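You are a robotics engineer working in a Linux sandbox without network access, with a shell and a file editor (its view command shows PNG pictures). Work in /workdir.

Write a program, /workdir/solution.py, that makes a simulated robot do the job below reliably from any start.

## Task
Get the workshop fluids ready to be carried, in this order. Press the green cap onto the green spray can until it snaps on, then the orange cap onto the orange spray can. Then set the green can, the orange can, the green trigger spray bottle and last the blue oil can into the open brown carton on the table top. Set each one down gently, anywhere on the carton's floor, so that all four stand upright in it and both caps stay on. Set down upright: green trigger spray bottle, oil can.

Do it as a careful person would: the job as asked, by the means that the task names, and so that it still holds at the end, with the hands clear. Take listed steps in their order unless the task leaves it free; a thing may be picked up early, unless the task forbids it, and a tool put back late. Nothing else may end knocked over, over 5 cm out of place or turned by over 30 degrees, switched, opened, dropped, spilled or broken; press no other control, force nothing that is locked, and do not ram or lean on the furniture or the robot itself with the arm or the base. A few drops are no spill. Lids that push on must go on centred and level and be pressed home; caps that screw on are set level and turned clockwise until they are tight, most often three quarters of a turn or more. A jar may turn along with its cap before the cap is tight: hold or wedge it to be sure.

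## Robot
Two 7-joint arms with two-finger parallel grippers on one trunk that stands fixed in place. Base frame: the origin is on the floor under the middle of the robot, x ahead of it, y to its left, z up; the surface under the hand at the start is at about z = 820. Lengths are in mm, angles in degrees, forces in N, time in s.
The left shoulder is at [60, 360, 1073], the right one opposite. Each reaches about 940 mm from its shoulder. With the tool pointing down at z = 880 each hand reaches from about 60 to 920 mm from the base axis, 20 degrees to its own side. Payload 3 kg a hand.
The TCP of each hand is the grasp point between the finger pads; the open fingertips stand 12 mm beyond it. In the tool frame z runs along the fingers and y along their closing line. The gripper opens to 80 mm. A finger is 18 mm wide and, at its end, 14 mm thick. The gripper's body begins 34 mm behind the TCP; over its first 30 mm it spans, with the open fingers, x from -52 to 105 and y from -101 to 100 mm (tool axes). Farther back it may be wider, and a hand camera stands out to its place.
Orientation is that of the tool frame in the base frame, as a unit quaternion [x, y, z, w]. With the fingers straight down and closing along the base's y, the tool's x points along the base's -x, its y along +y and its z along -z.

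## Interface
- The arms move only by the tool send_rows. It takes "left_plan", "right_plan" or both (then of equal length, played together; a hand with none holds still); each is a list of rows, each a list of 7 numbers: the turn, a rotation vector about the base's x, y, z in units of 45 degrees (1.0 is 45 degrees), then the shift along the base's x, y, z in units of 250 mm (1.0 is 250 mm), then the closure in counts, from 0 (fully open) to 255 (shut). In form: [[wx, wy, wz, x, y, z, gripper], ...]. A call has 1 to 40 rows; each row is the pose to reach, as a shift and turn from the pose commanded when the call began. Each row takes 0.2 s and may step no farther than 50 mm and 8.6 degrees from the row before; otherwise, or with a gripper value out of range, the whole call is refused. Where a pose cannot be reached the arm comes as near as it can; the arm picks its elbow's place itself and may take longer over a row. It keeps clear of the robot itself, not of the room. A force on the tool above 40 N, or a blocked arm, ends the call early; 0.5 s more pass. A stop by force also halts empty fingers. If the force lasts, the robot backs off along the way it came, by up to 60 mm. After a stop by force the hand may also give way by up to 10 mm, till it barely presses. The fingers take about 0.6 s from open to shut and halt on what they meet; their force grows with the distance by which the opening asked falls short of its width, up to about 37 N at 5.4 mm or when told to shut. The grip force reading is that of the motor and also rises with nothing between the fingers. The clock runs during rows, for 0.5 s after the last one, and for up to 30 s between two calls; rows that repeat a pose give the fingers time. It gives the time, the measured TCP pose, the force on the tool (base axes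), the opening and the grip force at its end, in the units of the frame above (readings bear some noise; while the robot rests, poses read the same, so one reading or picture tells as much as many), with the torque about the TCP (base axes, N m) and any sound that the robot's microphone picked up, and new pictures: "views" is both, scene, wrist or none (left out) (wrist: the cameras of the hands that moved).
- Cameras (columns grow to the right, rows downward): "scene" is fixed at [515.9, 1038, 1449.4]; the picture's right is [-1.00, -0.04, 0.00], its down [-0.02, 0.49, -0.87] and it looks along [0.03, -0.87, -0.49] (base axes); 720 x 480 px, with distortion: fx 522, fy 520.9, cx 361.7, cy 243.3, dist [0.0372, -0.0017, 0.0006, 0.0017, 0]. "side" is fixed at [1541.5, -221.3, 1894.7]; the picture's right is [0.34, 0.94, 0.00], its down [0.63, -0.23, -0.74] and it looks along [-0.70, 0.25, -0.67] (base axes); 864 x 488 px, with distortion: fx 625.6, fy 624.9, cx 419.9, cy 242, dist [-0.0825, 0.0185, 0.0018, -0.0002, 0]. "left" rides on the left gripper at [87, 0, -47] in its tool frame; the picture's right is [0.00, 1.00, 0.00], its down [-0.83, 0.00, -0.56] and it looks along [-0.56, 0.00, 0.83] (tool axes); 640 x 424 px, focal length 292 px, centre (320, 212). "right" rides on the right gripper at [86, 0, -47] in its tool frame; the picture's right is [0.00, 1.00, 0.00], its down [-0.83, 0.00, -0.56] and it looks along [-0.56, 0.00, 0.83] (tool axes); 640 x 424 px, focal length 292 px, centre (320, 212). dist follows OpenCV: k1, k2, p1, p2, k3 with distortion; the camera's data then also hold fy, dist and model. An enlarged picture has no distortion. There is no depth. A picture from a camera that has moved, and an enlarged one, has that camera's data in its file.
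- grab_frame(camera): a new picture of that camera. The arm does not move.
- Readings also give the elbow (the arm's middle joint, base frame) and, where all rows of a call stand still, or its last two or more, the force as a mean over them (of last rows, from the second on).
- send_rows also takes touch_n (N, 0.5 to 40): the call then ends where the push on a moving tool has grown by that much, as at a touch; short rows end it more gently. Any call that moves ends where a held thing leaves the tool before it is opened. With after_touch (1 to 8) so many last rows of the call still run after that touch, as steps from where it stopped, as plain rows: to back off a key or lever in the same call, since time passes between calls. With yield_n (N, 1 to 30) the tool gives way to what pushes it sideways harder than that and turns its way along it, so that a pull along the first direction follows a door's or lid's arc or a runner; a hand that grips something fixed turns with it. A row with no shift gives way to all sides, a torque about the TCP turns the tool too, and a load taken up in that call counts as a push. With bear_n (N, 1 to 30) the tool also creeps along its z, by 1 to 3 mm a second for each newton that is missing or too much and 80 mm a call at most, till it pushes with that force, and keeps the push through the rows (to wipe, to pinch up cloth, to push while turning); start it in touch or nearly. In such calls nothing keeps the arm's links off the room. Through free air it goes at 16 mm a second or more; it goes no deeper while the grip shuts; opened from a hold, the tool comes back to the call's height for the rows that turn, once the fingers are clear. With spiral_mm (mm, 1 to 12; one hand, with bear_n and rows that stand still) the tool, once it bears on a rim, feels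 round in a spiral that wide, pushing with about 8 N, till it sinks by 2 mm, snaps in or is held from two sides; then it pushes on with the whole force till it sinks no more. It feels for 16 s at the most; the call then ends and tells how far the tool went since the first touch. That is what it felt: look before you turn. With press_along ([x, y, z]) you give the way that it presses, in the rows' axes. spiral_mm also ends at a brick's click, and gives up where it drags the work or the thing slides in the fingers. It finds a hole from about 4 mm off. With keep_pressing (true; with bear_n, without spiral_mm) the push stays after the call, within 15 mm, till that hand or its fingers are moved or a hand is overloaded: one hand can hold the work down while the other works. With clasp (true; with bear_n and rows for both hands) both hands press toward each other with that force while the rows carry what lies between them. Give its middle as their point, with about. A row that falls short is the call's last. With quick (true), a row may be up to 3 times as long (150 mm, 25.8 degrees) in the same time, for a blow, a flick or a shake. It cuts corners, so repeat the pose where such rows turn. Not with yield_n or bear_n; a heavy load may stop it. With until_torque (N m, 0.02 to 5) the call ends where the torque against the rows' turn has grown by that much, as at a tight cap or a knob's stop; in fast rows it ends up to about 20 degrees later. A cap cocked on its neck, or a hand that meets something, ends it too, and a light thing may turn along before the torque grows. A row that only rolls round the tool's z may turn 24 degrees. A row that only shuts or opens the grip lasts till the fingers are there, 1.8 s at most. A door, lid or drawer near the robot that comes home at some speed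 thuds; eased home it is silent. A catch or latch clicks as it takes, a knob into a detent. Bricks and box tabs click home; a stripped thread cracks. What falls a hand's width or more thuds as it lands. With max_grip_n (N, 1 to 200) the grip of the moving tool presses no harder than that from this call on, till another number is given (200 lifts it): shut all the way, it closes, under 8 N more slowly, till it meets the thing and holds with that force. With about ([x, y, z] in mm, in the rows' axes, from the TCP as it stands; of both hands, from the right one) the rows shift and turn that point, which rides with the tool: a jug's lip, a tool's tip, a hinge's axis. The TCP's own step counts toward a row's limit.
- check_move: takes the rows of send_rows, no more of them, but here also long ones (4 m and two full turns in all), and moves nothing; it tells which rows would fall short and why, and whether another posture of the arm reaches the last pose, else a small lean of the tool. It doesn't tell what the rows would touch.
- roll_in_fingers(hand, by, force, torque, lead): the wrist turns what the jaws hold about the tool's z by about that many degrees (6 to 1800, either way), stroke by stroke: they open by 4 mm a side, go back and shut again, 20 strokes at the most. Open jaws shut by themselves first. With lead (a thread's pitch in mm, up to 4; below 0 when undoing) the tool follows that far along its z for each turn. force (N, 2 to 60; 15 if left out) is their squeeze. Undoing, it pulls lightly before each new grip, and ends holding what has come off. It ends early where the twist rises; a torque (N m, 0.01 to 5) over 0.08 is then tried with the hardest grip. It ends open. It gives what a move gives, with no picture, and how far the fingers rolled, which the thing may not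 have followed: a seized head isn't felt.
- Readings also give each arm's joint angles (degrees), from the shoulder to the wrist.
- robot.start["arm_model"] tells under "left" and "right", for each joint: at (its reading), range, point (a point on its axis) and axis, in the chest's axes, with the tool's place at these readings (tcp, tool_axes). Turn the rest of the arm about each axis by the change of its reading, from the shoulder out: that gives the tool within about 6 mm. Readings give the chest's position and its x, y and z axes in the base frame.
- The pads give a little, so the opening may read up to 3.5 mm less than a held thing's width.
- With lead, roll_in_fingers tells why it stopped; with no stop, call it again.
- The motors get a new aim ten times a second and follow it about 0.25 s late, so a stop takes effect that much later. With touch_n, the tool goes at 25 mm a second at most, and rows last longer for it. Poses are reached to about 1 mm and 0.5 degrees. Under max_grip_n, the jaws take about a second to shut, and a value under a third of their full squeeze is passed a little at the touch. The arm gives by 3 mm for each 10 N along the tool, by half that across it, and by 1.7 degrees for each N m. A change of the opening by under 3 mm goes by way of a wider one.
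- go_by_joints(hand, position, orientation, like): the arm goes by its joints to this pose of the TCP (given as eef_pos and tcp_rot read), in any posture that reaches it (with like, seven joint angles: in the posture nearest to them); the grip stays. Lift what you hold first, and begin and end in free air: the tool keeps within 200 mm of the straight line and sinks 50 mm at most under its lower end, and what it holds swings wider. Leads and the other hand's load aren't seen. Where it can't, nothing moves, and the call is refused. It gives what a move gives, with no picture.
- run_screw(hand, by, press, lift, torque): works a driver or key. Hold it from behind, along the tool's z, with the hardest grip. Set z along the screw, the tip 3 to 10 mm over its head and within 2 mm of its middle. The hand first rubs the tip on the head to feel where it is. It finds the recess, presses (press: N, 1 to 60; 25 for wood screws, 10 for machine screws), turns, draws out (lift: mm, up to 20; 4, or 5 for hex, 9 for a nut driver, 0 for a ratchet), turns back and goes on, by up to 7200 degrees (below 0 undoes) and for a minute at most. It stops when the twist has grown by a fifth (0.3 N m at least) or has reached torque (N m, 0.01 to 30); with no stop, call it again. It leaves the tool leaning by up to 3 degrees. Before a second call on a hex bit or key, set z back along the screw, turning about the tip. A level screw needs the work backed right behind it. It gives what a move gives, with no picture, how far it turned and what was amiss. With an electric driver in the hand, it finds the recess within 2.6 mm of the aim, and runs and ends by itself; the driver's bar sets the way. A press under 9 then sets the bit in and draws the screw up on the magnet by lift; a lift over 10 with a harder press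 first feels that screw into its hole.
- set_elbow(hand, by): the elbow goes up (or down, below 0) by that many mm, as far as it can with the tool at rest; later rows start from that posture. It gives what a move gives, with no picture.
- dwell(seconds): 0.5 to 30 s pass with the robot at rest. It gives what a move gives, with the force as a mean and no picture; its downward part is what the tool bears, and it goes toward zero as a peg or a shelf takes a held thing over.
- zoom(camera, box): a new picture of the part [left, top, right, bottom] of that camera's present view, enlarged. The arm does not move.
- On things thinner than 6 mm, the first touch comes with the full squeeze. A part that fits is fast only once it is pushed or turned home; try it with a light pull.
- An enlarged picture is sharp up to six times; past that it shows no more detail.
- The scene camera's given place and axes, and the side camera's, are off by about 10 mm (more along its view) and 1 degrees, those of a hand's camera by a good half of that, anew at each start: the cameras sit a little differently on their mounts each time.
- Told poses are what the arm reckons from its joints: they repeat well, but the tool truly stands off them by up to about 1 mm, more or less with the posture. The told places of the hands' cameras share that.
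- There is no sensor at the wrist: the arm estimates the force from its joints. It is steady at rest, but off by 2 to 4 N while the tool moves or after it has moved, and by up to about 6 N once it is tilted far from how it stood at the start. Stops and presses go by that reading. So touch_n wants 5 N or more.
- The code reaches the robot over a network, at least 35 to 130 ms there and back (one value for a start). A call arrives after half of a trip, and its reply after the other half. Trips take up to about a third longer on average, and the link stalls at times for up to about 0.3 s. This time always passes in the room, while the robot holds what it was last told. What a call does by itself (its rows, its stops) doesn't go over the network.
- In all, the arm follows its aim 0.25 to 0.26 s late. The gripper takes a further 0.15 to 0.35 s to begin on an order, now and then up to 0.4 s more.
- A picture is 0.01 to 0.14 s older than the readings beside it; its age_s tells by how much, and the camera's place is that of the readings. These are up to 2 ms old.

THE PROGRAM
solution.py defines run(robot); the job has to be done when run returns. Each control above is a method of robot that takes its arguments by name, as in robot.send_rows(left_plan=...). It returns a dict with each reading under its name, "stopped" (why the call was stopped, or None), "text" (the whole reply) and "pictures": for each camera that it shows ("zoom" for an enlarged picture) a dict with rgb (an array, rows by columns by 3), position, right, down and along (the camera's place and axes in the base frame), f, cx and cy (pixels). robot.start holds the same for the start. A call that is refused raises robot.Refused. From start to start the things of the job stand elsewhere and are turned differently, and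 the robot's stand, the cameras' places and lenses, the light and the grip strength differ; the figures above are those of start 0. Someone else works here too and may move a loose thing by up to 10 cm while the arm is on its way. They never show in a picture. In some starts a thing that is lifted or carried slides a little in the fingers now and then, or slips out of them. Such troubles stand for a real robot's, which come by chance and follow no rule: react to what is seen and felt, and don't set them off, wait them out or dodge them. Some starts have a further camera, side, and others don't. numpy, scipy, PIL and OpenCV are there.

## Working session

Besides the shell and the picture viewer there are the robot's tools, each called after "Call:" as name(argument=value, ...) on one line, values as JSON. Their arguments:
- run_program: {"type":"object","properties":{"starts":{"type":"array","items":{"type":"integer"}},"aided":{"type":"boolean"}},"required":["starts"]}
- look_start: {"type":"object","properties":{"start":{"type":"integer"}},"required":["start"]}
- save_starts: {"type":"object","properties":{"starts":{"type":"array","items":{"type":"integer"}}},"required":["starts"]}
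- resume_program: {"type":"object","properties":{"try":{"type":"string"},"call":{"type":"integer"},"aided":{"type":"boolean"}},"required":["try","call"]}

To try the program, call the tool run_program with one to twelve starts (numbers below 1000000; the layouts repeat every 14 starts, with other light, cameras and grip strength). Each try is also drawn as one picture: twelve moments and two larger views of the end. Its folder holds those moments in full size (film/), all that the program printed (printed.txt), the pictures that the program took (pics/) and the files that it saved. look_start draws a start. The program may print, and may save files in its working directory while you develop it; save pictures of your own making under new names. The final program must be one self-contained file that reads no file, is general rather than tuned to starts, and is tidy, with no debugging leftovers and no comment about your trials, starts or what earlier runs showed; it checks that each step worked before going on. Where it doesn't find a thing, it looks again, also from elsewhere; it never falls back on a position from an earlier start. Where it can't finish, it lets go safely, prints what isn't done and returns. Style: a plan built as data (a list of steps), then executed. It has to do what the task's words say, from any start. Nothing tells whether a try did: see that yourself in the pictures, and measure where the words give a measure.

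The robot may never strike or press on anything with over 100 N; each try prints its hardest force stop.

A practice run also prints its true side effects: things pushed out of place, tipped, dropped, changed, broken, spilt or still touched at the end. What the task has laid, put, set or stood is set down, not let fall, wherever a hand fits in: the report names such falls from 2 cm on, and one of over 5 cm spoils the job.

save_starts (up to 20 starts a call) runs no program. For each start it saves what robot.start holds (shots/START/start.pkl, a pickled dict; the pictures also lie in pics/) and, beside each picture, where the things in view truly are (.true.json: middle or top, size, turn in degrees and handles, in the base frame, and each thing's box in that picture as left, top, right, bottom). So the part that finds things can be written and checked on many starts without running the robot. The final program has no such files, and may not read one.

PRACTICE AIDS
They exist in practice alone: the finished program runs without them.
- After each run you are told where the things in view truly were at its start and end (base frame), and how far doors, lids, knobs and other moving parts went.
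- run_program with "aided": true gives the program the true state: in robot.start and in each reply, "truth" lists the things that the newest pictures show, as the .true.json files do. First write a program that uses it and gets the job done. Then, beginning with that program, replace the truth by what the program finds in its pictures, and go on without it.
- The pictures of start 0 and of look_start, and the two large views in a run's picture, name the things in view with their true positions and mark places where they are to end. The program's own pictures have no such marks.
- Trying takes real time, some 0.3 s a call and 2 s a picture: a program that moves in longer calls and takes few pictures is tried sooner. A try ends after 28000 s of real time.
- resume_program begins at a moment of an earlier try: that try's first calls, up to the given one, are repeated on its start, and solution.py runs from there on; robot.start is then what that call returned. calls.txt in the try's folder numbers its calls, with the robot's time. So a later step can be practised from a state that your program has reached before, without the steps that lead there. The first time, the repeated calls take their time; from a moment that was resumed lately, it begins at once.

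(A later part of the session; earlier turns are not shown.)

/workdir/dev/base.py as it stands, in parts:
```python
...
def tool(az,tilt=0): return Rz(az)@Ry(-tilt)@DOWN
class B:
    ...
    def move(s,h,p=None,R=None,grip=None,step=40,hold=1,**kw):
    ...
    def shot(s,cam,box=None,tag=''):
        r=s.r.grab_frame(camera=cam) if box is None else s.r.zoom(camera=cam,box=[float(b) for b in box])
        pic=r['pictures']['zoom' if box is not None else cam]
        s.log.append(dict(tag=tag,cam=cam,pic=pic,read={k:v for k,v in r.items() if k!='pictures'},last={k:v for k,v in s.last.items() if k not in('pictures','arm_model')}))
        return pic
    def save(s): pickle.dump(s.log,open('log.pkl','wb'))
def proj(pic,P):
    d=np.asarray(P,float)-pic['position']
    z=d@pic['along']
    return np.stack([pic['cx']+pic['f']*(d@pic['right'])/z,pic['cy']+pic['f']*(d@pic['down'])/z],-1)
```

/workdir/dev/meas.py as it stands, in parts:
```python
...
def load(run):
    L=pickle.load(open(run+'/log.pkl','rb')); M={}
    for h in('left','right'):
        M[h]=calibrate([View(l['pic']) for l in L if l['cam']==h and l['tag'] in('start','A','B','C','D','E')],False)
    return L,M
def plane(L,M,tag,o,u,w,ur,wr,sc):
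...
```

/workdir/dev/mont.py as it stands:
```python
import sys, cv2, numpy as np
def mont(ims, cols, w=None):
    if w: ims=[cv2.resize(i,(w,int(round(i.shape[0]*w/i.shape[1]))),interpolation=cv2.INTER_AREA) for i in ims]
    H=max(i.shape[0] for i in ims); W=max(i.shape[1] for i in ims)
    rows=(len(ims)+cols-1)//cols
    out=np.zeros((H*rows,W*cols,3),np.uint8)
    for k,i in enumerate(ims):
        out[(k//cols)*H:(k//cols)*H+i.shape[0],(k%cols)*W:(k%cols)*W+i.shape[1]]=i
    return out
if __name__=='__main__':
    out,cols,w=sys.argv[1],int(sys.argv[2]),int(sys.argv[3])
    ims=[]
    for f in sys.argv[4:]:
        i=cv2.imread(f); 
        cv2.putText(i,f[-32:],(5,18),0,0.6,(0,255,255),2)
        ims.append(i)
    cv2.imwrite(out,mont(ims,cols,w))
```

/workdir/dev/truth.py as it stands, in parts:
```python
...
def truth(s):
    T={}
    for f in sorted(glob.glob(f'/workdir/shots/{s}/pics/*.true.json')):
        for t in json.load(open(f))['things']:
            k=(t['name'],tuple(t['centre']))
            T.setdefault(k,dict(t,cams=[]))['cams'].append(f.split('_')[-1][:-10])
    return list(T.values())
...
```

View /workdir/dev/m1.png

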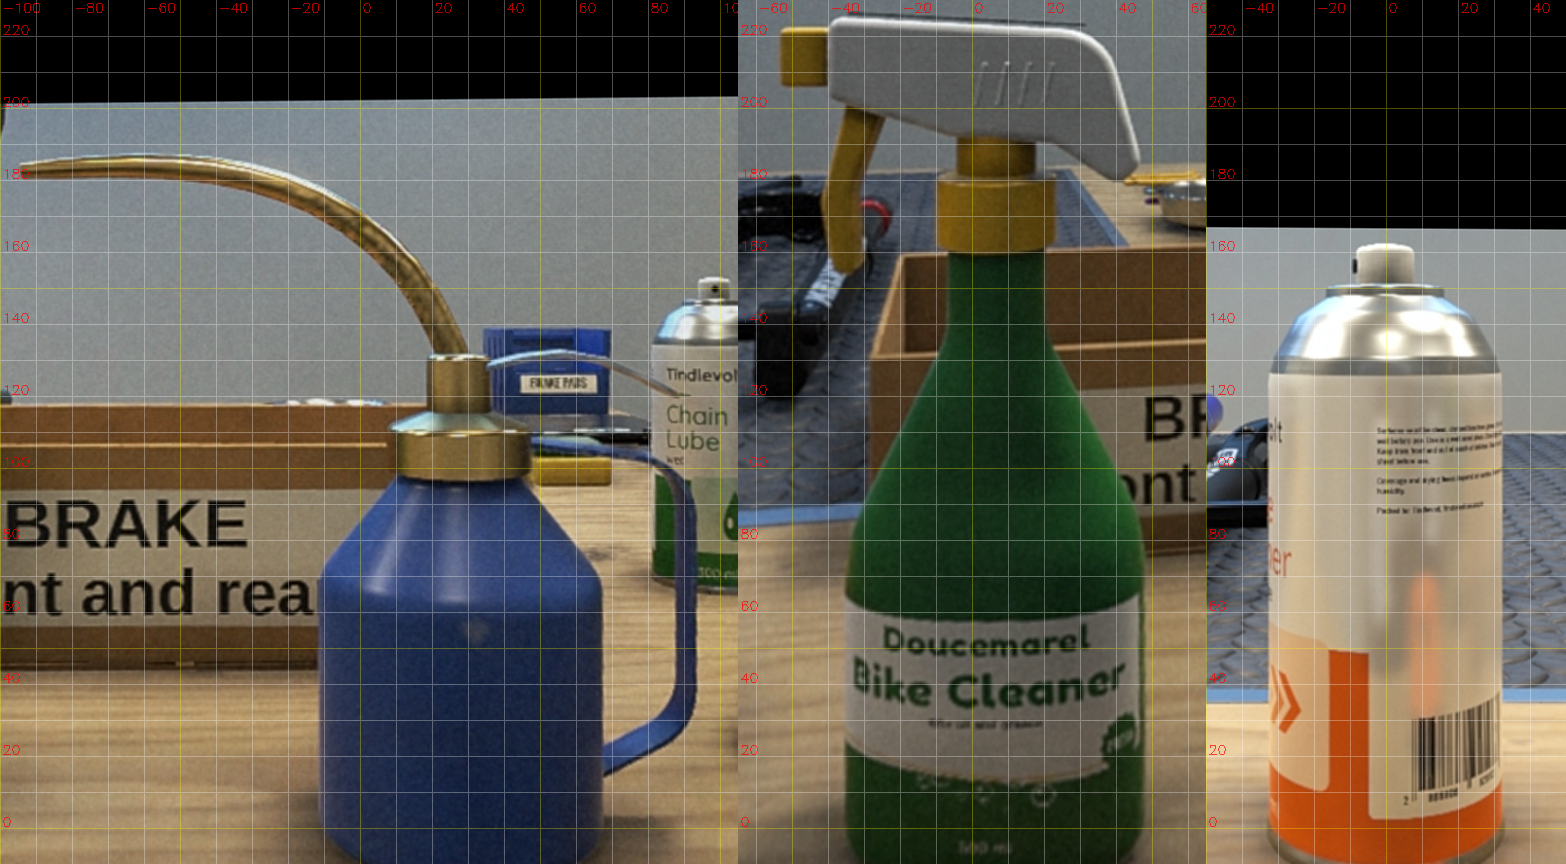

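View /workdir/dev/m2.png

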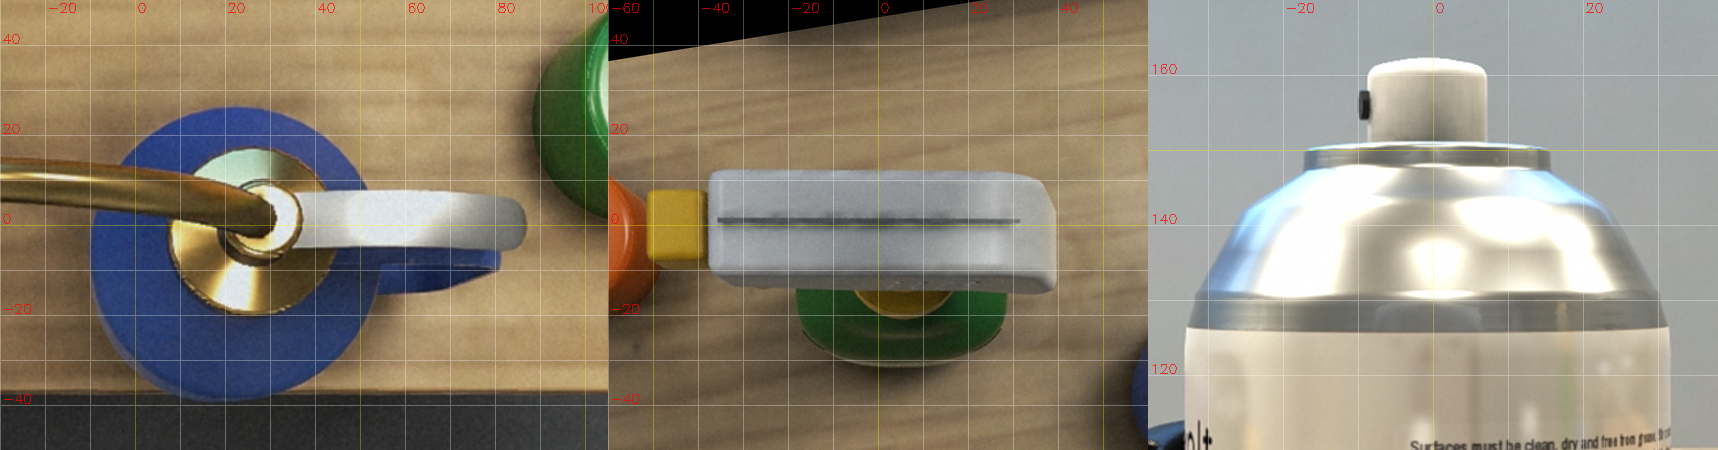

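```bash
cd /workdir; mkdir -p parts; cat > parts/p1_shapes.py <<'E'
"""Caps two spray cans and packs them, a spray bottle and an oil can into a carton.

The hand cameras survey the bench and calibrate themselves on it. Every thing is found by
fitting a small 3D model to the pictures, and is looked at again just before it is touched.
Lengths are in mm, angles in degrees. A tool pose is (x, y, z, yaw, lean): with yaw and lean 0
the fingers point straight down and close along y; a lean swings them toward the yaw's heading.
"""
import itertools
from collections import namedtuple
from dataclasses import dataclass, field, replace

import cv2
import numpy as np
from scipy.optimize import least_squares
from scipy.spatial.transform import Rotation

TABLE = 820.0
UP = np.array([0.0, 0.0, 1.0])
SIDES = {"left": 1, "right": -1}


class Trouble(Exception):
    """A step did not work out."""


# ---------------------------------------------------------------- geometry

def about_z(angle):
    a = np.radians(angle)
    c, s, o = np.cos(a), np.sin(a), np.zeros_like(a)
    return np.stack([c, -s, o, s, c, o, o, o, o + 1], -1).reshape(np.shape(a) + (3, 3))


def about_y(angle):
    a = np.radians(angle)
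    c, s, o = np.cos(a), np.sin(a), np.zeros_like(a)
    return np.stack([c, o, s, o, o + 1, o, -s, o, c], -1).reshape(np.shape(a) + (3, 3))


def tool_axes(pose):
    pose = np.asarray(pose, float)
    return about_z(pose[..., 3]) @ about_y(180 - pose[..., 4])


def wrap(angle):
    return (angle + 180) % 360 - 180


def unit(v):
    return v / np.maximum(np.linalg.norm(v, axis=-1, keepdims=True), 1e-9)


def dot(a, b):
    return (a * b).sum(-1)


def raised(pose, by):
    return np.asarray(pose, float) + [0, 0, by, 0, 0]


def sampled(waypoints, mm, degrees):
    """Poses along straight legs, no farther apart than the given steps."""
    poses = [np.asarray(waypoints[0], float)]
    for a, b in zip(waypoints, waypoints[1:]):
        d = np.subtract(b, a)
        count = int(np.ceil(max(np.linalg.norm(d[:3]) / mm, np.linalg.norm(d[3:]) / degrees, 1)))
        poses += [a + d * k / count for k in range(1, count + 1)]
    return np.array(poses)


def solid(x, y, z, corner=0.0):
    """A box given by three ranges, with its upright edges rounded."""
    ranges = np.array([x, y, z], float)
    return np.r_[ranges.mean(1), (ranges[:, 1] - ranges[:, 0]) / 2, corner]


def drum(radius, bottom, top):
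    return solid((-radius, radius), (-radius, radius), (bottom, top), radius)


def solid_distance(solids, points):
    """Signed distance from points to the nearest of the solids."""
    best = np.inf
    for cx, cy, cz, a, b, c, corner in np.float32(solids):
        x = np.abs(points[..., 0] - cx) - a + corner
        y = np.abs(points[..., 1] - cy) - b + corner
        z = np.abs(points[..., 2] - cz) - c
        flat = np.hypot(np.maximum(x, 0), np.maximum(y, 0)) + np.minimum(np.maximum(x, y), 0) - corner
        best = np.minimum(best, np.hypot(np.maximum(flat, 0), np.maximum(z, 0))
                          + np.minimum(np.maximum(flat, z), 0))
    return best


def solid_points(solids):
    """Points that fill the solids out to their surfaces."""
    points = []
    for box in solids:
        centre, half, corner = box[:3], box[3:6], box[6]
        axes = [np.linspace(-h, h, int(2 * h / step) + 2) for h, step in zip(half, (11, 11, 22))]
        grid = np.stack(np.meshgrid(*axes), -1).reshape(-1, 3)
        core = np.clip(grid[:, :2], corner - half[:2], half[:2] - corner)
        out = grid[:, :2] - core
        grid[:, :2] = core + unit(out) * np.minimum(np.linalg.norm(out, axis=1, keepdims=True), corner)
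        points.append(centre + grid)
    return np.concatenate(points)


def clearance(solids, places, axes, points, enough=40.0):
    """The gap, up to `enough`, between the points and the solids in each of several poses."""
    places, axes = np.float32(places).reshape(-1, 3), np.float32(axes).reshape(-1, 3, 3)
    points = np.float32(points)
    low = np.min([s[:3] - s[3:6] for s in solids], 0) - enough
    high = np.max([s[:3] + s[3:6] for s in solids], 0) + enough
    gaps = np.full(len(places), enough)
    for i, (place, turn) in enumerate(zip(places, axes)):
        local = (points - place) @ turn
        local = local[((local > low) & (local < high)).all(1)]
        if len(local):
            gaps[i] = min(enough, solid_distance(solids, local).min())
    return gaps

E
cat > parts/p3_arm.py <<'E'
# ---------------------------------------------------------------- the arms

def hand_solids(opening):
    """The fingers, the gripper's body, its camera and the wrist, in the tool frame."""
    half = opening / 2
    solids = [solid((-52, 40), (-101, 101), (-100, -34), 15), solid((30, 106), (-22, 22), (-100, -34)),
              drum(88, -165, -100), drum(58, -265, -165)]
    for side in (1, -1):
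        solids.append(solid((-10, 10), sorted((side * half, side * (half + 16))), (-12, 12)))
        solids.append(solid((-11, 11), sorted((side * half, side * (half + 27))), (-34, -12)))
    return solids


class Kinematics:
    """Judges tool poses by the posture that one arm needs for them, with its elbow up."""

    def __init__(self, start, hand):
        model = start["arm_model"][hand]
        point, axis = np.array(model["point"]), np.array(model["axis"])
        self.side = SIDES[hand]
        self.shoulder = start["chest position"] + point[1] @ np.array(start["chest axes"])
        self.upper = np.linalg.norm(point[3] - point[1])
        self.fore = np.linalg.norm(point[4] - point[3])
        self.skew = np.arccos(abs(dot(unit(point[4] - point[3]), axis[4])))
        self.offset = np.linalg.norm(np.cross(model["tcp"] - point[5], axis[6]))
        self.length = abs(dot(model["tcp"] - point[5], axis[6]))
        self.roll_range = model["range"][6]

    def heading(self, place):
        d = np.asarray(place)[..., :2] - self.shoulder[:2]
        return np.degrees(np.arctan2(d[..., 1], d[..., 0]))

    def yaws(self, place, yaw):
        """The windings of a yaw that the last joint might allow at this place."""
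        windings = wrap(yaw) + np.array([-360, 0, 360])
        roll = self.side * (windings - self.heading(place))
        return windings[(roll > self.roll_range[0] - 25) & (roll < self.roll_range[1] + 25)]

    def posture(self, poses):
        """The wrist's and elbow's places, the arm's stretch and the three wrist angles."""
        poses = np.asarray(poses, float)
        axes = tool_axes(poses)
        along = axes[..., 2]
        flange = poses[..., :3] - self.length * along
        forearm = unit((flange - self.shoulder) * [1, 1, 0])
        for _ in range(6):
            out = unit(forearm - dot(forearm, along)[..., None] * along)
            wrist = flange - self.offset * out
            span = wrist - self.shoulder
            stretch = np.linalg.norm(span, axis=-1)
            ahead = unit(span * [1, 1, 0])
            cosine = (stretch ** 2 + self.fore ** 2 - self.upper ** 2) / (2 * stretch * self.fore)
            slope = (np.arcsin(span[..., 2] / stretch) - np.arccos(np.clip(cosine, -1, 1)))[..., None]
            elbow = wrist - self.fore * (ahead * np.cos(slope) + UP * np.sin(slope))
            forearm = ahead * np.cos(slope - self.skew) + UP * np.sin(slope - self.skew)
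        bend = np.degrees(np.arccos(np.clip(dot(forearm, along), -1, 1)))
        twist = np.degrees(np.arccos(np.clip(dot(unit(np.cross(forearm, along)), np.cross(UP, ahead)), -1, 1)))
        rough = poses[..., 3] - self.heading(poses)
        exact = np.degrees(np.arctan2(-dot(out, axes[..., 1]), -dot(out, axes[..., 0])))
        return wrist, elbow, stretch, twist, bend, self.side * (rough + wrap(exact - rough))

    def strain(self, poses):
        """0 for a comfortable pose, growing toward the arm's limits and infinite beyond them."""
        _, _, stretch, twist, bend, roll = self.posture(poses)
        room = np.stack([(self.upper + self.fore - 5 - stretch) / 60, (stretch - 265) / 80,
                         (bend - 14) / 25, (160 - bend) / 25, (110 - twist) / 50,
                         (roll - self.roll_range[0] - 10) / 30, (self.roll_range[1] - 10 - roll) / 30])
        return np.where((room > 0).all(0), (np.maximum(1 - room, 0) ** 2).sum(0), np.inf)

    def clearance(self, poses, opening, points):
        """The gap between the points and the hand, wrist and forearm in each pose."""
        poses = np.reshape(poses, (-1, 5))
        gaps = clearance(hand_solids(opening), poses[:, :3], tool_axes(poses), points)
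        wrist, elbow = self.posture(poses)[:2]
        top = np.max(points[:, 2], initial=TABLE)
        for centre in (wrist, 0.75 * wrist + 0.25 * elbow):
            for i in np.flatnonzero(centre[:, 2] < top + 130):
                gaps[i] = min(gaps[i], np.linalg.norm(points - centre[i], axis=1).min(initial=999) - 90)
        return gaps

E
cat > dev/tk.py <<'E'
import pickle,numpy as np
exec(open('/workdir/parts/p1_shapes.py').read()); exec(open('/workdir/parts/p3_arm.py').read())
st=pickle.load(open('/workdir/shots/3/start.pkl','rb'))
K={h:Kinematics(st,h) for h in SIDES}; k=K['left']; print(k.upper,k.fore,np.degrees(k.skew),k.offset,k.length)
L=pickle.load(open('/workdir/runs/006_start3/log.pkl','rb'))
def pose(l,h):
    R=Rotation.from_quat(l[h+'_tcp_rot']).as_matrix(); psi=np.degrees(np.arctan2(-R[0,1],R[1,1])); z=about_z(-psi)@R[:,2]
    return np.r_[l[h+'_eef_pos'],psi,np.degrees(np.arctan2(z[0],-z[2]))]
np.set_printoptions(suppress=True,linewidth=200)
for l in L[4:14]+L[14::6]:
    h=l['cam']; p=pose(l['last'],h); w,e,s,t,b,r=K[h].posture(p)
    print(l['tag'][:6],h[0],p.round(),np.round([s,t,b,r]),np.round(K[h].strain(p),2),np.round(l['last'][h+'_joint angles']),(e-l['last'][h+'_elbow']).round())
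E
python3 dev/tk.py
```

```text
326.62556544153125 392.7397738961512 12.125666386500589 88.03323236142134 207.00000000000003
A l [ 620.  230. 1280.   60.  -20.] [657.  19. 103.  69.] 0.0 [  2.  10.   4.  75.  18. 102.  69.] [ 0. -2. -0.]
A r [ 620. -230. 1280.  -60.  -20.] [657.  19. 103.  69.] 0.0 [  5.  10.   1.  75.  19. 103.  69.] [-1.  0.  1.]
B l [ 450.  330. 1300.    0.  -15.] [576.   1. 111.   4.] 0.0 [  2. -17.   2. 101.   2. 111.   4.] [-0.  3.  0.]
B r [ 450. -330. 1300.    0.  -15.] [575.   1. 111.   4.] 0.0 [  5. -17.  -1. 101.   1. 111.   4.] [-0.  2.  0.]
C l [ 680.  300. 1220. -165.   -5.] [ 622.    2.   80. -159.] 0.0 [   8.    8.   -2.   87.   -1.   80. -159.] [ 1.  1. -0.]
C r [ 680. -300. 1220.  165.   -5.] [ 623.    2.   80. -158.] 0.0 [  11.    9.   -5.   87.   -1.   80. -159.] [-0. -3.  0.]
D l [ 600.  420. 1281.  -80.  -15.] [618.  15.  94. -81.] 0.0 [  6.  -1.  -6.  89. -15.  94. -81.] [ 1. -0.  0.]
D r [ 600. -420. 1280.   80.  -15.] [618.  15.  94. -81.] 0.0 [  8.  -1.  -9.  89. -15.  94. -81.] [ 1.  0. -0.]
E l [ 635.  222. 1252.  -21.  -24.] [719.   4. 134.  -8.] inf [ 16.  41.  -3.  27.  -2. 136.  -9.] [-8.  2. 11.]
E r [ 635. -218. 1251.   20.  -24.] [719.   3. 134.  -6.] inf [ 17.  41.  -5.  28.   0. 136.  -7.] [-5. -2.  7.]
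park l [ 450.  450. 1250.    0.   -0.] [495.   0.  88. -13.] 0.0 [  6. -29. -14. 120.  -7.  88.  -6.] [  8. -46.   3.]
side t r [336. -90. 985.  -0.  45.] [260.  77.  34. 115.] inf [  2. -45.  60. 173.  -6.   8.  68.] [ 152. -118.   66.]
go r [ 450. -450. 1250.   -0.    0.] [494.   0.  88. -13.] 0.0 [ -2. -28.  -8. 120.  -4.  88.  -9.] [ 5. 27.  1.]
go l [ 572.   78. 1150.   -0.  -34.] [679.  14. 117.  26.] 0.17 [ 13.  29.  15.  66.   9. 116.  30.] [ -8. -17.   1.]
side b l [496. 334. 985.   0.  45.] [ 368.   87.    8. -149.] inf [-11. -12.  17. 171.   5. -24.   2.] [ 7. 17. -0.]
top br l [ 684.  334. 1149.   -0.  -31.] [719.   1. 132.   2.] inf [  2.  50.  -1.  28.   2. 132.   2.] [-0.  0.  2.]
```

```bash
cd /workdir; cat > parts/p2_things.py <<'E'
# ---------------------------------------------------------------- the things

# A part is a convex piece of one colour. A grasp gives the TCP's height on the thing's axis, the
# tool's yaw against the thing's (None on a round thing) and the tool's lean.
Part = namedtuple("Part", "colour points")
Grasp = namedtuple("Grasp", "height yaw lean")
Kind = namedtuple("Kind", "parts solids cloud grasps width")

CAP_SEAT = 130.0
CARTON_HALF = np.array([160.0, 100.0])
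CARTON_HEIGHT, CARTON_WALL = 90.0, 3.0


def lathe(colour, *rings):
    """A part from rings (height, radius) or (height, radius along x, radius along y)."""
    a = np.linspace(0, 2 * np.pi, 40, endpoint=False)
    return Part(colour, np.concatenate([
        np.stack([ring[1] * np.cos(a), ring[-1] * np.sin(a), np.full_like(a, ring[0])], 1) for ring in rings]))


def slab(colour, half_width, *outline):
    """A part from its side view, a list of (x, z)."""
    return Part(colour, np.array([(x, y, z) for x, z in outline for y in (-half_width, half_width)], float))


def strip(colour, half_width, half_thickness, *line):
    """A chain of parts along a line of (x, z)."""
    parts = []
    for a, b in itertools.pairwise(np.array(line, float)):
        n = half_thickness * unit(b - a)[::-1] * [1, -1]
        parts.append(slab(colour, half_width, a + n, a - n, b + n, b - n))
    return parts


def tube(colour, *line):
    """A chain of parts along a line of (x, z, radius)."""
    ball = unit(np.array([p for p in itertools.product((-1, 0, 1), repeat=3) if any(p)], float))
    return [Part(colour, np.concatenate([[x, 0, z] + r * ball for x, z, r in pair]))
            for pair in itertools.pairwise(line)]


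def kind(parts, solids, grasps=(), width=0):
    return Kind(parts, solids, solid_points(solids), grasps, width)


def cap_part(colour, foot):
    return lathe(colour, (foot, 33), (foot + 42, 33), (foot + 44.5, 32), (foot + 45.6, 29))


def cap_grasps(foot):
    return [Grasp(foot + height, None, side * lean)
            for height, lean in ((27, 0), (28, 15), (31, 28), (35, 40)) for side in ((1, -1) if lean else (1,))]


def cap_kind(colour):
    return kind([cap_part(colour, 0)], [drum(33, 0, 46)], cap_grasps(0), 66)


def can_kind(colour=None):
    body = lathe("label", (0, 32.6), (126, 32.6))
    if colour:
        return kind([body, lathe("metal", (126, 32.5), (130, 32)), cap_part(colour, CAP_SEAT)],
                    [drum(33, 0, 176)], cap_grasps(CAP_SEAT), 66)
    dome = lathe("metal", (126, 32.5), (130, 31.5), (135, 29), (141, 25.5), (146, 20), (150, 16.5))
    return kind([body, dome, lathe("white", (151, 8), (160.5, 8), (161.5, 7))],
                [drum(33, 0, 140), drum(18, 0, 162)])


def bottle_kind():
    parts = [lathe("green", (0, 39, 24), (5, 41, 26), (19, 41, 26)), lathe("label", (19, 41, 26), (63, 41, 26)),
             lathe("green", (63, 41, 26), (76, 41, 26), (90, 37, 24), (100, 32, 22), (133, 14, 14)),
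             lathe("green", (133, 13.5), (160, 13.5)), lathe("yellow", (160, 16.5), (181, 16.5)),
             lathe("yellow", (181, 11), (192, 11)),
             slab("white", 12, (-46, 224), (-11, 223), (-11, 192), (-46, 202)),
             slab("white", 12, (-11, 223), (22, 222), (31, 215), (39, 183), (33, 180), (-11, 192)),
             slab("yellow", 8, (-59, 222), (-46, 222), (-46, 206), (-59, 206)),
             *strip("yellow", 5, 4.5, (-36, 199), (-43, 172), (-41, 156))]
    grasps = [Grasp(206, yaw, side * lean) for yaw, side in ((0, -1), (180, 1)) for lean in (0, -12, 15, 30, 42)]
    return kind(parts, [solid((-42, 42), (-27, 27), (0, 115), 20), solid((-59, 40), (-15, 15), (0, 225))], grasps, 24)


def oil_can_kind():
    parts = [lathe("blue", (0, 39), (68, 39), (97, 18)), lathe("brass", (97, 19.5), (110, 19.5), (115, 9)),
             lathe("brass", (115, 8.5), (131, 8.5)),
             *tube("brass", (-4, 133, 4.3), (-11, 147, 4.3), (-20, 159, 4.1), (-30, 168.5, 4), (-42, 176, 3.8),
                   (-56, 181, 3.6), (-78, 183.5, 3.2), (-100, 184, 2.7), (-121, 182, 2.2)),
             *strip("metal", 6.2, 0.8, (9, 128), (27, 132), (45, 128), (60, 121)),
             *strip("blue", 6, 1, (19, 107), (45, 104), (58, 99), (63, 85), (63, 35), (55, 25), (39, 18))]
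    solids = [drum(39, 0, 85), drum(24, 0, 115), solid((-10, 65), (-8, 8), (0, 134)),
              solid((-45, 0), (-5, 5), (130, 180)), solid((-123, -40), (-5, 5), (170, 187))]
    grasps = [Grasp(131, yaw, side * lean) for yaw, side in ((0, -1), (180, 1)) for lean in (30, 38)]
    return kind(parts, solids, grasps, 17)


def carton_kind():
    (a, b), t, height = CARTON_HALF, CARTON_WALL, (0, CARTON_HEIGHT)
    walls = [solid((-a, a), (b - t, b), height), solid((-a, a), (-b, t - b), height),
             solid((a - t, a), (-b, b), height), solid((-a, t - a), (-b, b), height)]
    corners = np.array(list(itertools.product((-1, 1), repeat=3)))
    return kind([Part("brown", wall[:3] + wall[3:6] * corners) for wall in walls], walls)


BARE_CAN = can_kind()
CAPPED = {"green can": can_kind("green"), "orange can": can_kind("orange")}
KINDS = {"carton": carton_kind(), "spray bottle": bottle_kind(), "oil can": oil_can_kind(),
         "green can": BARE_CAN, "orange can": BARE_CAN,
         "green cap": cap_kind("green"), "orange cap": cap_kind("orange")}


@dataclass
class Thing:
    """A thing with the middle of its foot at `place`."""
    name: str
    kind: Kind = field(repr=False)
    place: np.ndarray
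    yaw: float = 0.0

    @property
    def axes(self):
        return about_z(self.yaw)

    def to_base(self, points):
        return self.place + points @ self.axes.T

    def to_local(self, points):
        return (points - self.place) @ self.axes

    def obstacle(self):
        """Points that fill the thing and the space under it, which a hand from above cannot enter."""
        points = (self.to_base(self.kind.cloud)[None] - np.arange(0, 200, 22)[:, None, None] * UP).reshape(-1, 3)
        points = points[points[:, 2] > TABLE]
        return points[np.unique(np.floor(points / (5, 5, 20)), axis=0, return_index=True)[1]]


def obstacles(things):
    return np.concatenate([thing.obstacle() for thing in things] + [np.empty((0, 3))])


def in_carton(thing, carton):
    return bool((np.abs(carton.to_local(thing.place)[:2]) < CARTON_HALF - 15).all())

E
cat > parts/p4_plan.py <<'E'
# ---------------------------------------------------------------- motion planning

Option = namedtuple("Option", "cost hand grasp pose")
Load = namedtuple("Load", "thing grasp")

OPEN = 80.0
HOVER = 85.0
CARRY = CARTON_HEIGHT + 28
LEAST_GAP = 6.0
YAW_STEPS = np.arange(0, 360, 15)


def crowding(gap):
    """The cost of a gap: nothing when it is wide, infinite when it is too narrow."""
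    return np.where(gap >= LEAST_GAP, 3 * (np.maximum(30 - gap, 0) / 24) ** 2, np.inf)


def load_frames(poses, grasp):
    """Where the foot of an upright thing in this grasp is, and how it is turned, at each tool pose."""
    poses = np.reshape(poses, (-1, 5))
    return poses[:, :3] - grasp.height * UP, about_z(poses[:, 3] - (grasp.yaw or 0))


def hand_points(pose):
    return pose[:3] + HAND_CLOUD @ tool_axes(pose).T


HAND_CLOUD = solid_points(hand_solids(OPEN)[:2] + hand_solids(OPEN)[4:])
HAND_CLOUD = HAND_CLOUD[HAND_CLOUD[:, 2] > -60]


class Planner:
    """Chooses grasps, places in the carton and routes that the arms reach and that touch nothing."""

    def __init__(self, start):
        self.arms = {hand: Kinematics(start, hand) for hand in SIDES}

    def reachable(self, hand, places, yaws, lean, lift):
        """The poses at these places and yaws that can be reached straight from above, with their costs."""
        arm = self.arms[hand]
        windings = np.concatenate([arm.yaws(np.mean(places, 0), yaw) for yaw in yaws])
        poses = np.array([(*place, yaw, lean) for place in places for yaw in windings]).reshape(-1, 5)
        costs = arm.strain(poses) + arm.strain(raised(poses, lift)) + abs(lean) / 60
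        costs += np.abs(poses[:, 3] - arm.heading(poses)) / 500 + np.maximum(-arm.side * poses[:, 1], 0) / 300
        return poses[np.isfinite(costs)], costs[np.isfinite(costs)]

    def reaches(self, hand, grasp, thing, points, lift=CARRY, above=0.0):
        """Options for bringing the tool to a thing in this grasp, the best first."""
        yaws = YAW_STEPS if grasp.yaw is None else [thing.yaw + grasp.yaw]
        poses, costs = self.reachable(hand, [thing.place + (above + grasp.height) * UP], yaws, grasp.lean, lift)
        if not len(poses) or hand_points(poses[0])[:, 2].min() < TABLE + 12:
            return []
        costs = costs + crowding(self.arms[hand].clearance(poses, OPEN, points))
        return [Option(costs[i], hand, grasp, poses[i]) for i in np.argsort(costs) if np.isfinite(costs[i])]

    def picks(self, thing, points):
        """The best option for each hand and grasp that can take the thing."""
        found = (self.reaches(hand, grasp, thing, points) for hand in SIDES for grasp in thing.kind.grasps)
        return [options[0] for options in found if options]

    def presses(self, hand, grasp, can, points):
        return self.reaches(hand, grasp, can, points, HOVER, CAP_SEAT)

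    def cap_picks(self, cap, can, others):
        """Options for taking a cap so that the same hand can then press it on, the best first."""
        options, around_can = [], obstacles(others)
        for pick in self.picks(cap, obstacles(others + [can])):
            for press in self.presses(pick.hand, pick.grasp, can, around_can)[:1]:
                options.append(pick._replace(cost=pick.cost + press.cost + abs(pick.grasp.lean) / 40))
        return sorted(options, key=lambda option: option.cost)

    def spots(self, thing, picks, carton):
        """Options for standing the thing in the empty carton after one of these picks, the best first."""
        room = CARTON_HALF - CARTON_WALL
        grid = itertools.product(np.linspace(-1, 1, 11) * (room[0] - 50), np.linspace(-1, 1, 5) * (room[1] - 50))
        feet = carton.to_base(np.array([(u, v, CARTON_WALL) for u, v in grid]))
        cloud = thing.kind.cloud
        low = cloud[cloud[:, 2] < CARTON_HEIGHT + 10]
        options = []
        for pick in picks:
            poses, costs = self.reachable(pick.hand, feet + pick.grasp.height * UP, carton.yaw + YAW_STEPS,
                                          pick.grasp.lean, CARRY)
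            places, axes = load_frames(poses, pick.grasp)
            middle, turns = carton.to_local(places)[:, None, :2], (carton.axes.T @ axes)[:, :2, :2]
            for points, whole in ((low, False), (cloud, True)):
                outline = cv2.convexHull(np.float32(points[:, :2]))[:, 0]
                gap = (room - np.abs(middle + outline @ turns.transpose(0, 2, 1))).min((1, 2), initial=99)
                costs = costs + (np.maximum(-gap, 0) / 40 if whole else crowding(gap * 1.5 - 10))
            options += [Option(pick.cost + cost, pick.hand, pick.grasp, pose)
                        for pose, cost in zip(poses, costs) if np.isfinite(cost)]
        return sorted(options, key=lambda option: option.cost)

    def layouts(self, things, picks, carton, standing):
        """Options for the first of these things that leave room for all the later ones, the best first."""
        points = obstacles(standing + [carton])
        contents = obstacles(standing)
        branches, known = [(0.0, np.empty((0, 3)), None)], {}

        def own_cost(thing, index, option):
            if (thing.name, index) not in known:
                gap = min(clearance(thing.kind.solids, *load_frames(option.pose, option.grasp), contents)[0],
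                          self.arms[option.hand].clearance(option.pose, OPEN, points)[0])
                known[thing.name, index] = option.cost + crowding(gap)
            return known[thing.name, index]

        for thing, thing_picks in reversed(list(zip(things, picks))):
            options, grown = self.spots(thing, thing_picks, carton), []
            keep = 24 if len(branches) == 1 else 2
            for total, reserved, _ in branches:
                best, gaps = {}, {}
                for index, option in enumerate(options):
                    if len(best) >= keep and option.cost > sorted(b[0] for b in best.values())[keep - 1]:
                        break
                    place, axes = load_frames(option.pose, option.grasp)
                    turn = 0 if option.grasp.yaw is None else round(option.pose[3] - option.grasp.yaw) % 360
                    footprint = (*place[0].round(), turn)
                    if footprint not in gaps:
                        gaps[footprint] = float(crowding(clearance(thing.kind.solids, place, axes, reserved)[0]))
                    if np.isfinite(gaps[footprint]):
                        cost = gaps[footprint] + own_cost(thing, index, option)
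                        region = (*np.round(carton.to_local(place[0])[:2] / 45), round(turn / 45) % 8)
                        if cost < best.get(region, (np.inf,))[0]:
                            best[region] = (cost, option)
                for cost, option in sorted(best.values(), key=lambda b: b[0])[:keep]:
                    place, axes = load_frames(option.pose, option.grasp)
                    taken = np.concatenate([place + thing.kind.cloud @ axes[0].T, hand_points(option.pose)])
                    grown.append((total + cost, np.concatenate([reserved, taken]), option))
            if grown or thing is things[0]:
                branches = sorted(grown, key=lambda branch: branch[0])[:24]
        return [option for _, _, option in branches]

    def route(self, hand, start, goal, load, points):
        """Waypoints up from the start, across and down to the goal, or None if there is no free way."""
        arm = self.arms[hand]
        floor = TABLE + CARRY + (load.grasp.height if load else 20)

        def gaps(poses):
            gap = arm.clearance(poses, load.thing.kind.width if load else OPEN, points)
            if load:
                gap = np.minimum(gap, clearance(load.thing.kind.solids, *load_frames(poses, load.grasp), points))
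            return gap

        across = np.cross(UP, unit((goal[:3] - start[:3]) * [1, 1, 0]))
        inward = unit((arm.shoulder - (start[:3] + goal[:3]) / 2) * [1, 1, 0])
        detours = [0 * across] + [k * across for k in (70, -70, 150, -150)] + [k * inward for k in (90, 200)]
        routes = []
        for up, down, detour, crest, pivot in itertools.product(
                (0, 45, 95, 145), (0, 45, 95, 145), detours, (0, 70, 145), (False, True)):
            first, last = raised(start, max(floor + up - start[2], 0)), raised(goal, max(floor + down - goal[2], 0))
            via = (first + last) / 2 + [*detour, 0, 0]
            via[2] = max(via[2], floor + crest)
            middle = [np.r_[via[:3], first[3:]], np.r_[via[:3], last[3:]]] if pivot else [via]
            way = np.array([start, first, *middle, last, goal])
            length = np.linalg.norm(np.diff(way[:, :3], axis=0), axis=1).sum()
            routes.append((length + 0.5 * way[:, 2].max() + 0.3 * np.linalg.norm(detour) + 120 * pivot, way))
        routes = {way.round().tobytes(): way for _, way in sorted(routes, key=lambda route: route[0])}.values()
        for wanted in (24, 12, LEAST_GAP):
            for way in routes:
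                poses = sampled(way[1:-1], 22, 9)
                moved = np.linalg.norm(poses - start, axis=1) > 25
                if np.isfinite(arm.strain(poses[moved])).all() and all(
                        gaps(poses[k::4]).min(initial=99) >= wanted for k in (2, 0, 1, 3)):
                    return list(way[1:])
        return None

E
cat > dev/lib.py <<'E'
import glob,pickle,time,json,sys
import numpy as np
for f in sorted(glob.glob('/workdir/parts/p*.py')): exec(compile(open(f).read(),f,'exec'))
np.set_printoptions(suppress=True,linewidth=200,precision=1)
NAMES={'chain lube can':'green can','brake cleaner can':'orange can','empty brake carton':'carton','spray bottle':'spray bottle','oil can':'oil can'}
def from_truth(t,name):
    off={'oil can':28,'spray bottle':9}.get(name,0); a=np.radians(t['yaw'])
    return Thing(name,KINDS[name],np.array([t['centre'][0]+off*np.cos(a),t['centre'][1]+off*np.sin(a),t['foot_top_z'][0]]),t['yaw'])
def true_world(s):
    sys.path.insert(0,'/workdir/dev'); from truth import truth
    T=truth(s%14); W={}
    for t in T:
        if t['name'] in NAMES: W[NAMES[t['name']]]=from_truth(t,NAMES[t['name']])
    lids=sorted([t for t in T if t['name']=='lid'],key=lambda t:t['centre'][1])
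    W['orange cap']=from_truth(lids[-1],'orange cap')
    W['green cap']=from_truth(lids[0] if len(lids)>1 else dict(centre={2:[362,-79],11:[350,-160]}[s%14],yaw=0,foot_top_z=[820]),'green cap')
    return W
E
cat > dev/tp.py <<'E'
exec(open('/workdir/dev/lib.py').read())
import matplotlib
E
cat > dev/tp.py <<'E'
exec(open('/workdir/dev/lib.py').read())
from mont import mont
st=pickle.load(open('/workdir/shots/3/start.pkl','rb')); P=Planner(st)
ims=[]
def sim(W,tag,draw=True):
    t0=time.time(); out=tag+' '
    im=np.full((520,400,3),255,np.uint8); px=lambda p:np.int32(np.stack([(p[...,0]-230)*.5,260-p[...,1]*.4*1.0],-1))
    px=lambda p:np.int32(np.stack([(p[...,0]-230)*.5,260-p[...,1]*.5],-1))
    def dots(p,c):
        for q in px(p): cv2.circle(im,tuple(q),0,c)
    for t in W.values(): dots(t.to_base(t.kind.cloud),(150,150,150))
    cur={h:np.array([450,480*s,1200,0,0.]) for h,s in SIDES.items()}; park=dict(cur)
    oth=lambda *n:[t for k,t in W.items() if k not in n]
    def go(h,a,b,load,pts,c):
        r=P.route(h,a,b,load,pts)
        if r is None: return ' NOROUTE'
        if load: cv2.polylines(im,[px(np.array(r))],False,c)
        return '^%d'%(max(w[2] for w in r)-TABLE-load.grasp.height) if load else ''
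    for c in('green','orange'):
        cap,can=W[c+' cap'],W[c+' can']; o=P.cap_picks(cap,can,oth(cap.name,can.name))
        if not o: out+=' NOCAP'; W.pop(cap.name); W[can.name]=replace(can,kind=CAPPED[can.name]); continue
        o=o[0]; pr=P.presses(o.hand,o.grasp,can,obstacles(oth(cap.name,can.name)))[0]
        out+=f'|{o.hand[0]} {o.grasp.lean} c{o.cost:.1f}'
        out+=go(o.hand,park[o.hand],raised(o.pose,HOVER),None,obstacles(oth()),0)
        out+=go(o.hand,raised(o.pose,30),raised(pr.pose,HOVER),Load(cap,o.grasp),obstacles(oth(cap.name)),(0,0,0))
        W.pop(cap.name); W[can.name]=replace(can,kind=CAPPED[can.name])
    order=['green can','orange can','spray bottle','oil can']
    for i,n in enumerate(order):
        rest=[W[k] for k in order[i:]]
        picks=[P.picks(t,obstacles([x for x in W.values() if x.name not in order[i:i+j+1]])) for j,t in enumerate(rest)]
        L=P.layouts(rest,picks,W['carton'],[x for x in W.values() if x.name not in order[i:]+['carton']])
        if not L: out+=f' NOLAYOUT({n},{len(picks[0])})'; continue
        o=L[0]; pk=[p for p in picks[0] if p.hand==o.hand and p.grasp==o.grasp][0]
        col=[(0,160,0),(0,120,255),(160,0,160),(255,0,0)][i]
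        out+=f'|{o.hand[0]} {o.grasp.lean} c{pk.cost:.1f}+{o.cost-pk.cost:.1f}'
        out+=go(o.hand,park[o.hand],raised(pk.pose,HOVER),None,obstacles(oth()),0)
        out+=go(o.hand,raised(pk.pose,30),raised(o.pose,CARRY),Load(W[n],o.grasp),obstacles(oth(n)),col)
        pl,ax=load_frames(o.pose,o.grasp); W[n]=replace(W[n],place=pl[0],yaw=o.pose[3]-(o.grasp.yaw or 0))
        dots(W[n].to_base(W[n].kind.cloud),col)
        if i==3: cv2.polylines(im,[cv2.convexHull(px(hand_points(o.pose)))],True,col)
        out+=go(o.hand,raised(o.pose,HOVER),park[o.hand],None,obstacles(oth()),0)
    print(out,'%.0fs'%(time.time()-t0),flush=True); cv2.putText(im,tag,(5,25),0,1,(0,0,0),2); ims.append(im[:,20:380])
if __name__=='__main__':
    for s in range(14): sim(true_world(s),str(s))
    cv2.imwrite('/workdir/dev/m1.png',mont(ims,7,270))
E
cd dev; python3 tp.py
```

```text
0 |r 0 c0.2^215|l -28 c2.1^215|r 40 c0.8+3.3^121|l 15 c0.3+1.7^121|l 0 c0.2+0.6^121|r 30 c1.1+0.8^213 16s
1 |r 0 c0.7^215|l 0 c1.1^215 NOLAYOUT(green can,7)|l 15 c0.5+1.9^121|l 0 c0.0+0.0^121 NOLAYOUT(oil can,0) 15s
2 |r 0 c1.4^215|l -40 c3.7^215|r 15 c0.6+1.5^121|l 15 c0.8+0.5^213|l 0 c0.1+0.4^121|l 30 c0.7+1.6^121 29s
3 |r 15 c1.3^215|l 0 c0.4^215|r 28 c0.5+1.8^121|l 15 c0.3+1.8^121|l 0 c0.2+0.7^121|r 30 c0.6+0.6^213 15s
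4 |r 15 c1.1^215|l 15 c3.6^215 NOLAYOUT(green can,6)|l 15 c0.3+0.3^121|l 0 c0.0+0.3^213|l -38 c1.1+2.1^121 16s
5 |r 0 c0.1^215 NOCAP|r 40 c0.8+2.6^121|l 28 c0.6+1.8^121|r 15 c1.0+1.7 NOROUTE|l 30 c0.9+0.6^213 10s
6 |r 0 c1.7^215|l -15 c1.1^215|r 0 c0.0+1.1^121|l 15 c0.4+1.7^121|l 0 c0.1+0.2^213|l -38 c1.6+0.8^188 35s
7 |r 0 c0.1^215|l -40 c5.5^215|r 40 c0.8+2.4^121|l 28 c0.6+1.7^121|l 0 c0.2+0.6^121|r 30 c0.7+0.6^213 18s
8 |r 15 c1.4^215|l -40 c4.4^215 NOLAYOUT(green can,9)|l 0 c0.0+1.4^121|l 0 c0.0+0.4^121|r -30 c0.6+1.3^121 32s
9 |r -28 c3.1^215|l -15 c1.1^215 NOLAYOUT(green can,7)|l 28 c0.6+0.6^121|r 15 c1.6+0.7^263|l 30 c0.6+1.5^121 14s
10 |r 0 c0.5^215|l 0 c0.7^215 NOLAYOUT(green can,7)|l 0 c0.0+1.4^121|r 0 c0.7+0.3^121|l -30 c0.8+0.7^121 25s
11 |l -40 c5.3^215|l -40 c3.7^263 NOLAYOUT(green can,11)|l 15 c0.3+1.4^121|r 0 c0.6+0.2^263|r -30 c0.7+0.9^121 25s
12 |r 15 c2.6^215|l 0 c0.1^215|r 28 c0.7+1.6^121|l 40 c0.8+1.7^213|r 15 c0.8+1.0^121|r -38 c0.9+4.4^121 16s
13 |r 0 c1.2^215 NOCAP NOLAYOUT(green can,6)|l 15 c0.4+1.9^263|l -42 c0.9+2.4 NOROUTE|l -38 c0.7+2.0^121 13s
```

```bash
cd /workdir; cat > dev/e6.py <<'E'
def run(robot):
    b=B(robot); cam=robot.start['pictures']['scene']
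    b.move('left',[450,480,1200],tool(0))
    for h,o in(('right','left'),('left','right')):
        P=np.array([450,0,1100.])
        az=np.degrees(np.arctan2(*(cam['position']-P)[1::-1]))
        for k,a in enumerate((0,90 if h=='right' else -90)):
            b.move(h,P,tool(az+a),hold=3)
            c=proj(cam,P+[0,0,100]); r=150*cam['f']/830
            b.shot('scene',[max(0,c[0]-r*1.5),max(0,c[1]-r),c[0]+r*1.5,c[1]+r],tag=h+str(k))
        b.move(h,[450,480*(1 if h=='left' else -1),1200],tool(0))
    print(list(b.last))
    b.save()
E
cat dev/base.py dev/e6.py > solution.py
```

```text
(no output)
```

Call:
run_program(starts=[6])

```text
start 6: the program ran to its end; ended at 24 s after 11 calls; force stops 0; side effects: none; picture: runs/007_start6/film.png
truly, at the start (base frame, mm): chain lube can middle [673.0, -381.0, 901.0], turned 89.0 degrees; brake cleaner can middle [519.0, 395.0, 901.0], turned 4.0 degrees; empty brake carton middle [590.0, 9.0, 865.0], turned -90.0 degrees; spray bottle middle [333.0, 101.0, 932.0], turned -73.0 degrees; oil can middle [321.0, -85.0, 913.0], turned 159.0 degrees; spray bottle trigger middle [324.0, 130.0, 1000.0], turned to -0.0 degrees (shut 0.0, open 20.0); thru axle middle [710.0, 283.0, 864.0], turned -41.0 degrees; lid middle [410.0, -241.0, 843.0], turned -90.0 degrees; lid middle [400.0, 259.0, 843.0], turned -90.0 degrees; red rebound knob middle [687.0, 360.0, 839.0], turned to 0.0 degrees (shut 0.0, open 180.0)
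truly, at the end (base frame, mm): chain lube can middle [673.0, -381.0, 901.0], turned 89.0 degrees; brake cleaner can middle [519.0, 395.0, 901.0], turned 4.0 degrees; empty brake carton middle [590.0, 9.0, 865.0], turned -90.0 degrees; spray bottle middle [333.0, 101.0, 932.0], turned -73.0 degrees; oil can middle [321.0, -85.0, 913.0], turned 159.0 degrees; folded tyre middle [648.0, 548.0, 857.0], turned -91.0 degrees; lid middle [400.0, 259.0, 843.0], turned -90.0 degrees; spray bottle trigger middle [324.0, 130.0, 1000.0], turned to -0.0 degrees (shut 0.0, open 20.0); lid middle [410.0, -241.0, 843.0], turned -90.0 degrees; red rebound knob middle [687.0, 360.0, 839.0], turned to 0.0 degrees (shut 0.0, open 180.0)
truly, parts that move: spray bottle trigger turns from 0 (shut) to 20 (open) degrees: -0 at the start, -0 to -0 on the way, -0 at the end; red rebound knob turns from 0 (shut) to 180 (open) degrees: 0 at the start, 0 to 0 on the way, 0 at the end; sliding jaw slides from 0 (shut) to 125 (open) mm: -0 at the start, -0 to -0 on the way, -0 at the end
['stopped', 'text', 'clock', 'left_eef_pos', 'left_tcp_rot', 'left_contact_force', 'left_torque', 'left_grip_width', 'left_finger_force', 'left_joint angles', 'left_elbow', 'right_eef_pos', 'right_tcp_rot', 'right_contact_force', 'right_torque', 'right_grip_width', 'right_finger_force', 'right_joint angles', 'right_elbow', "left joints allow a turn about the tool's z of", 'chest position', 'chest axes', 'pictures']
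```

```bash
cd /workdir; cat > dev/meas2.py <<'E'
import sys; sys.path.insert(0,'/workdir/dev')
import meas
from meas import *
L=pickle.load(open('runs/007_start6/log.pkl','rb')); M={'scene':np.zeros(6)}
ims=[]
for l in L:
    h=l['tag'][:-1]; R=Rot.from_quat(l['last'][h+'_tcp_rot']).as_matrix(); p=l['last'][h+'_eef_pos']
    u=R[:,1] if l['tag'][-1]=='0' else R[:,0]
    ims.append(plane(L,M,l['tag'],p,u,-R[:,2],(-120,120),(-30,250),2.0))
cv2.imwrite('dev/m1.png',np.hstack(ims))
E
python3 dev/meas2.py
```

```text
(no output)
```

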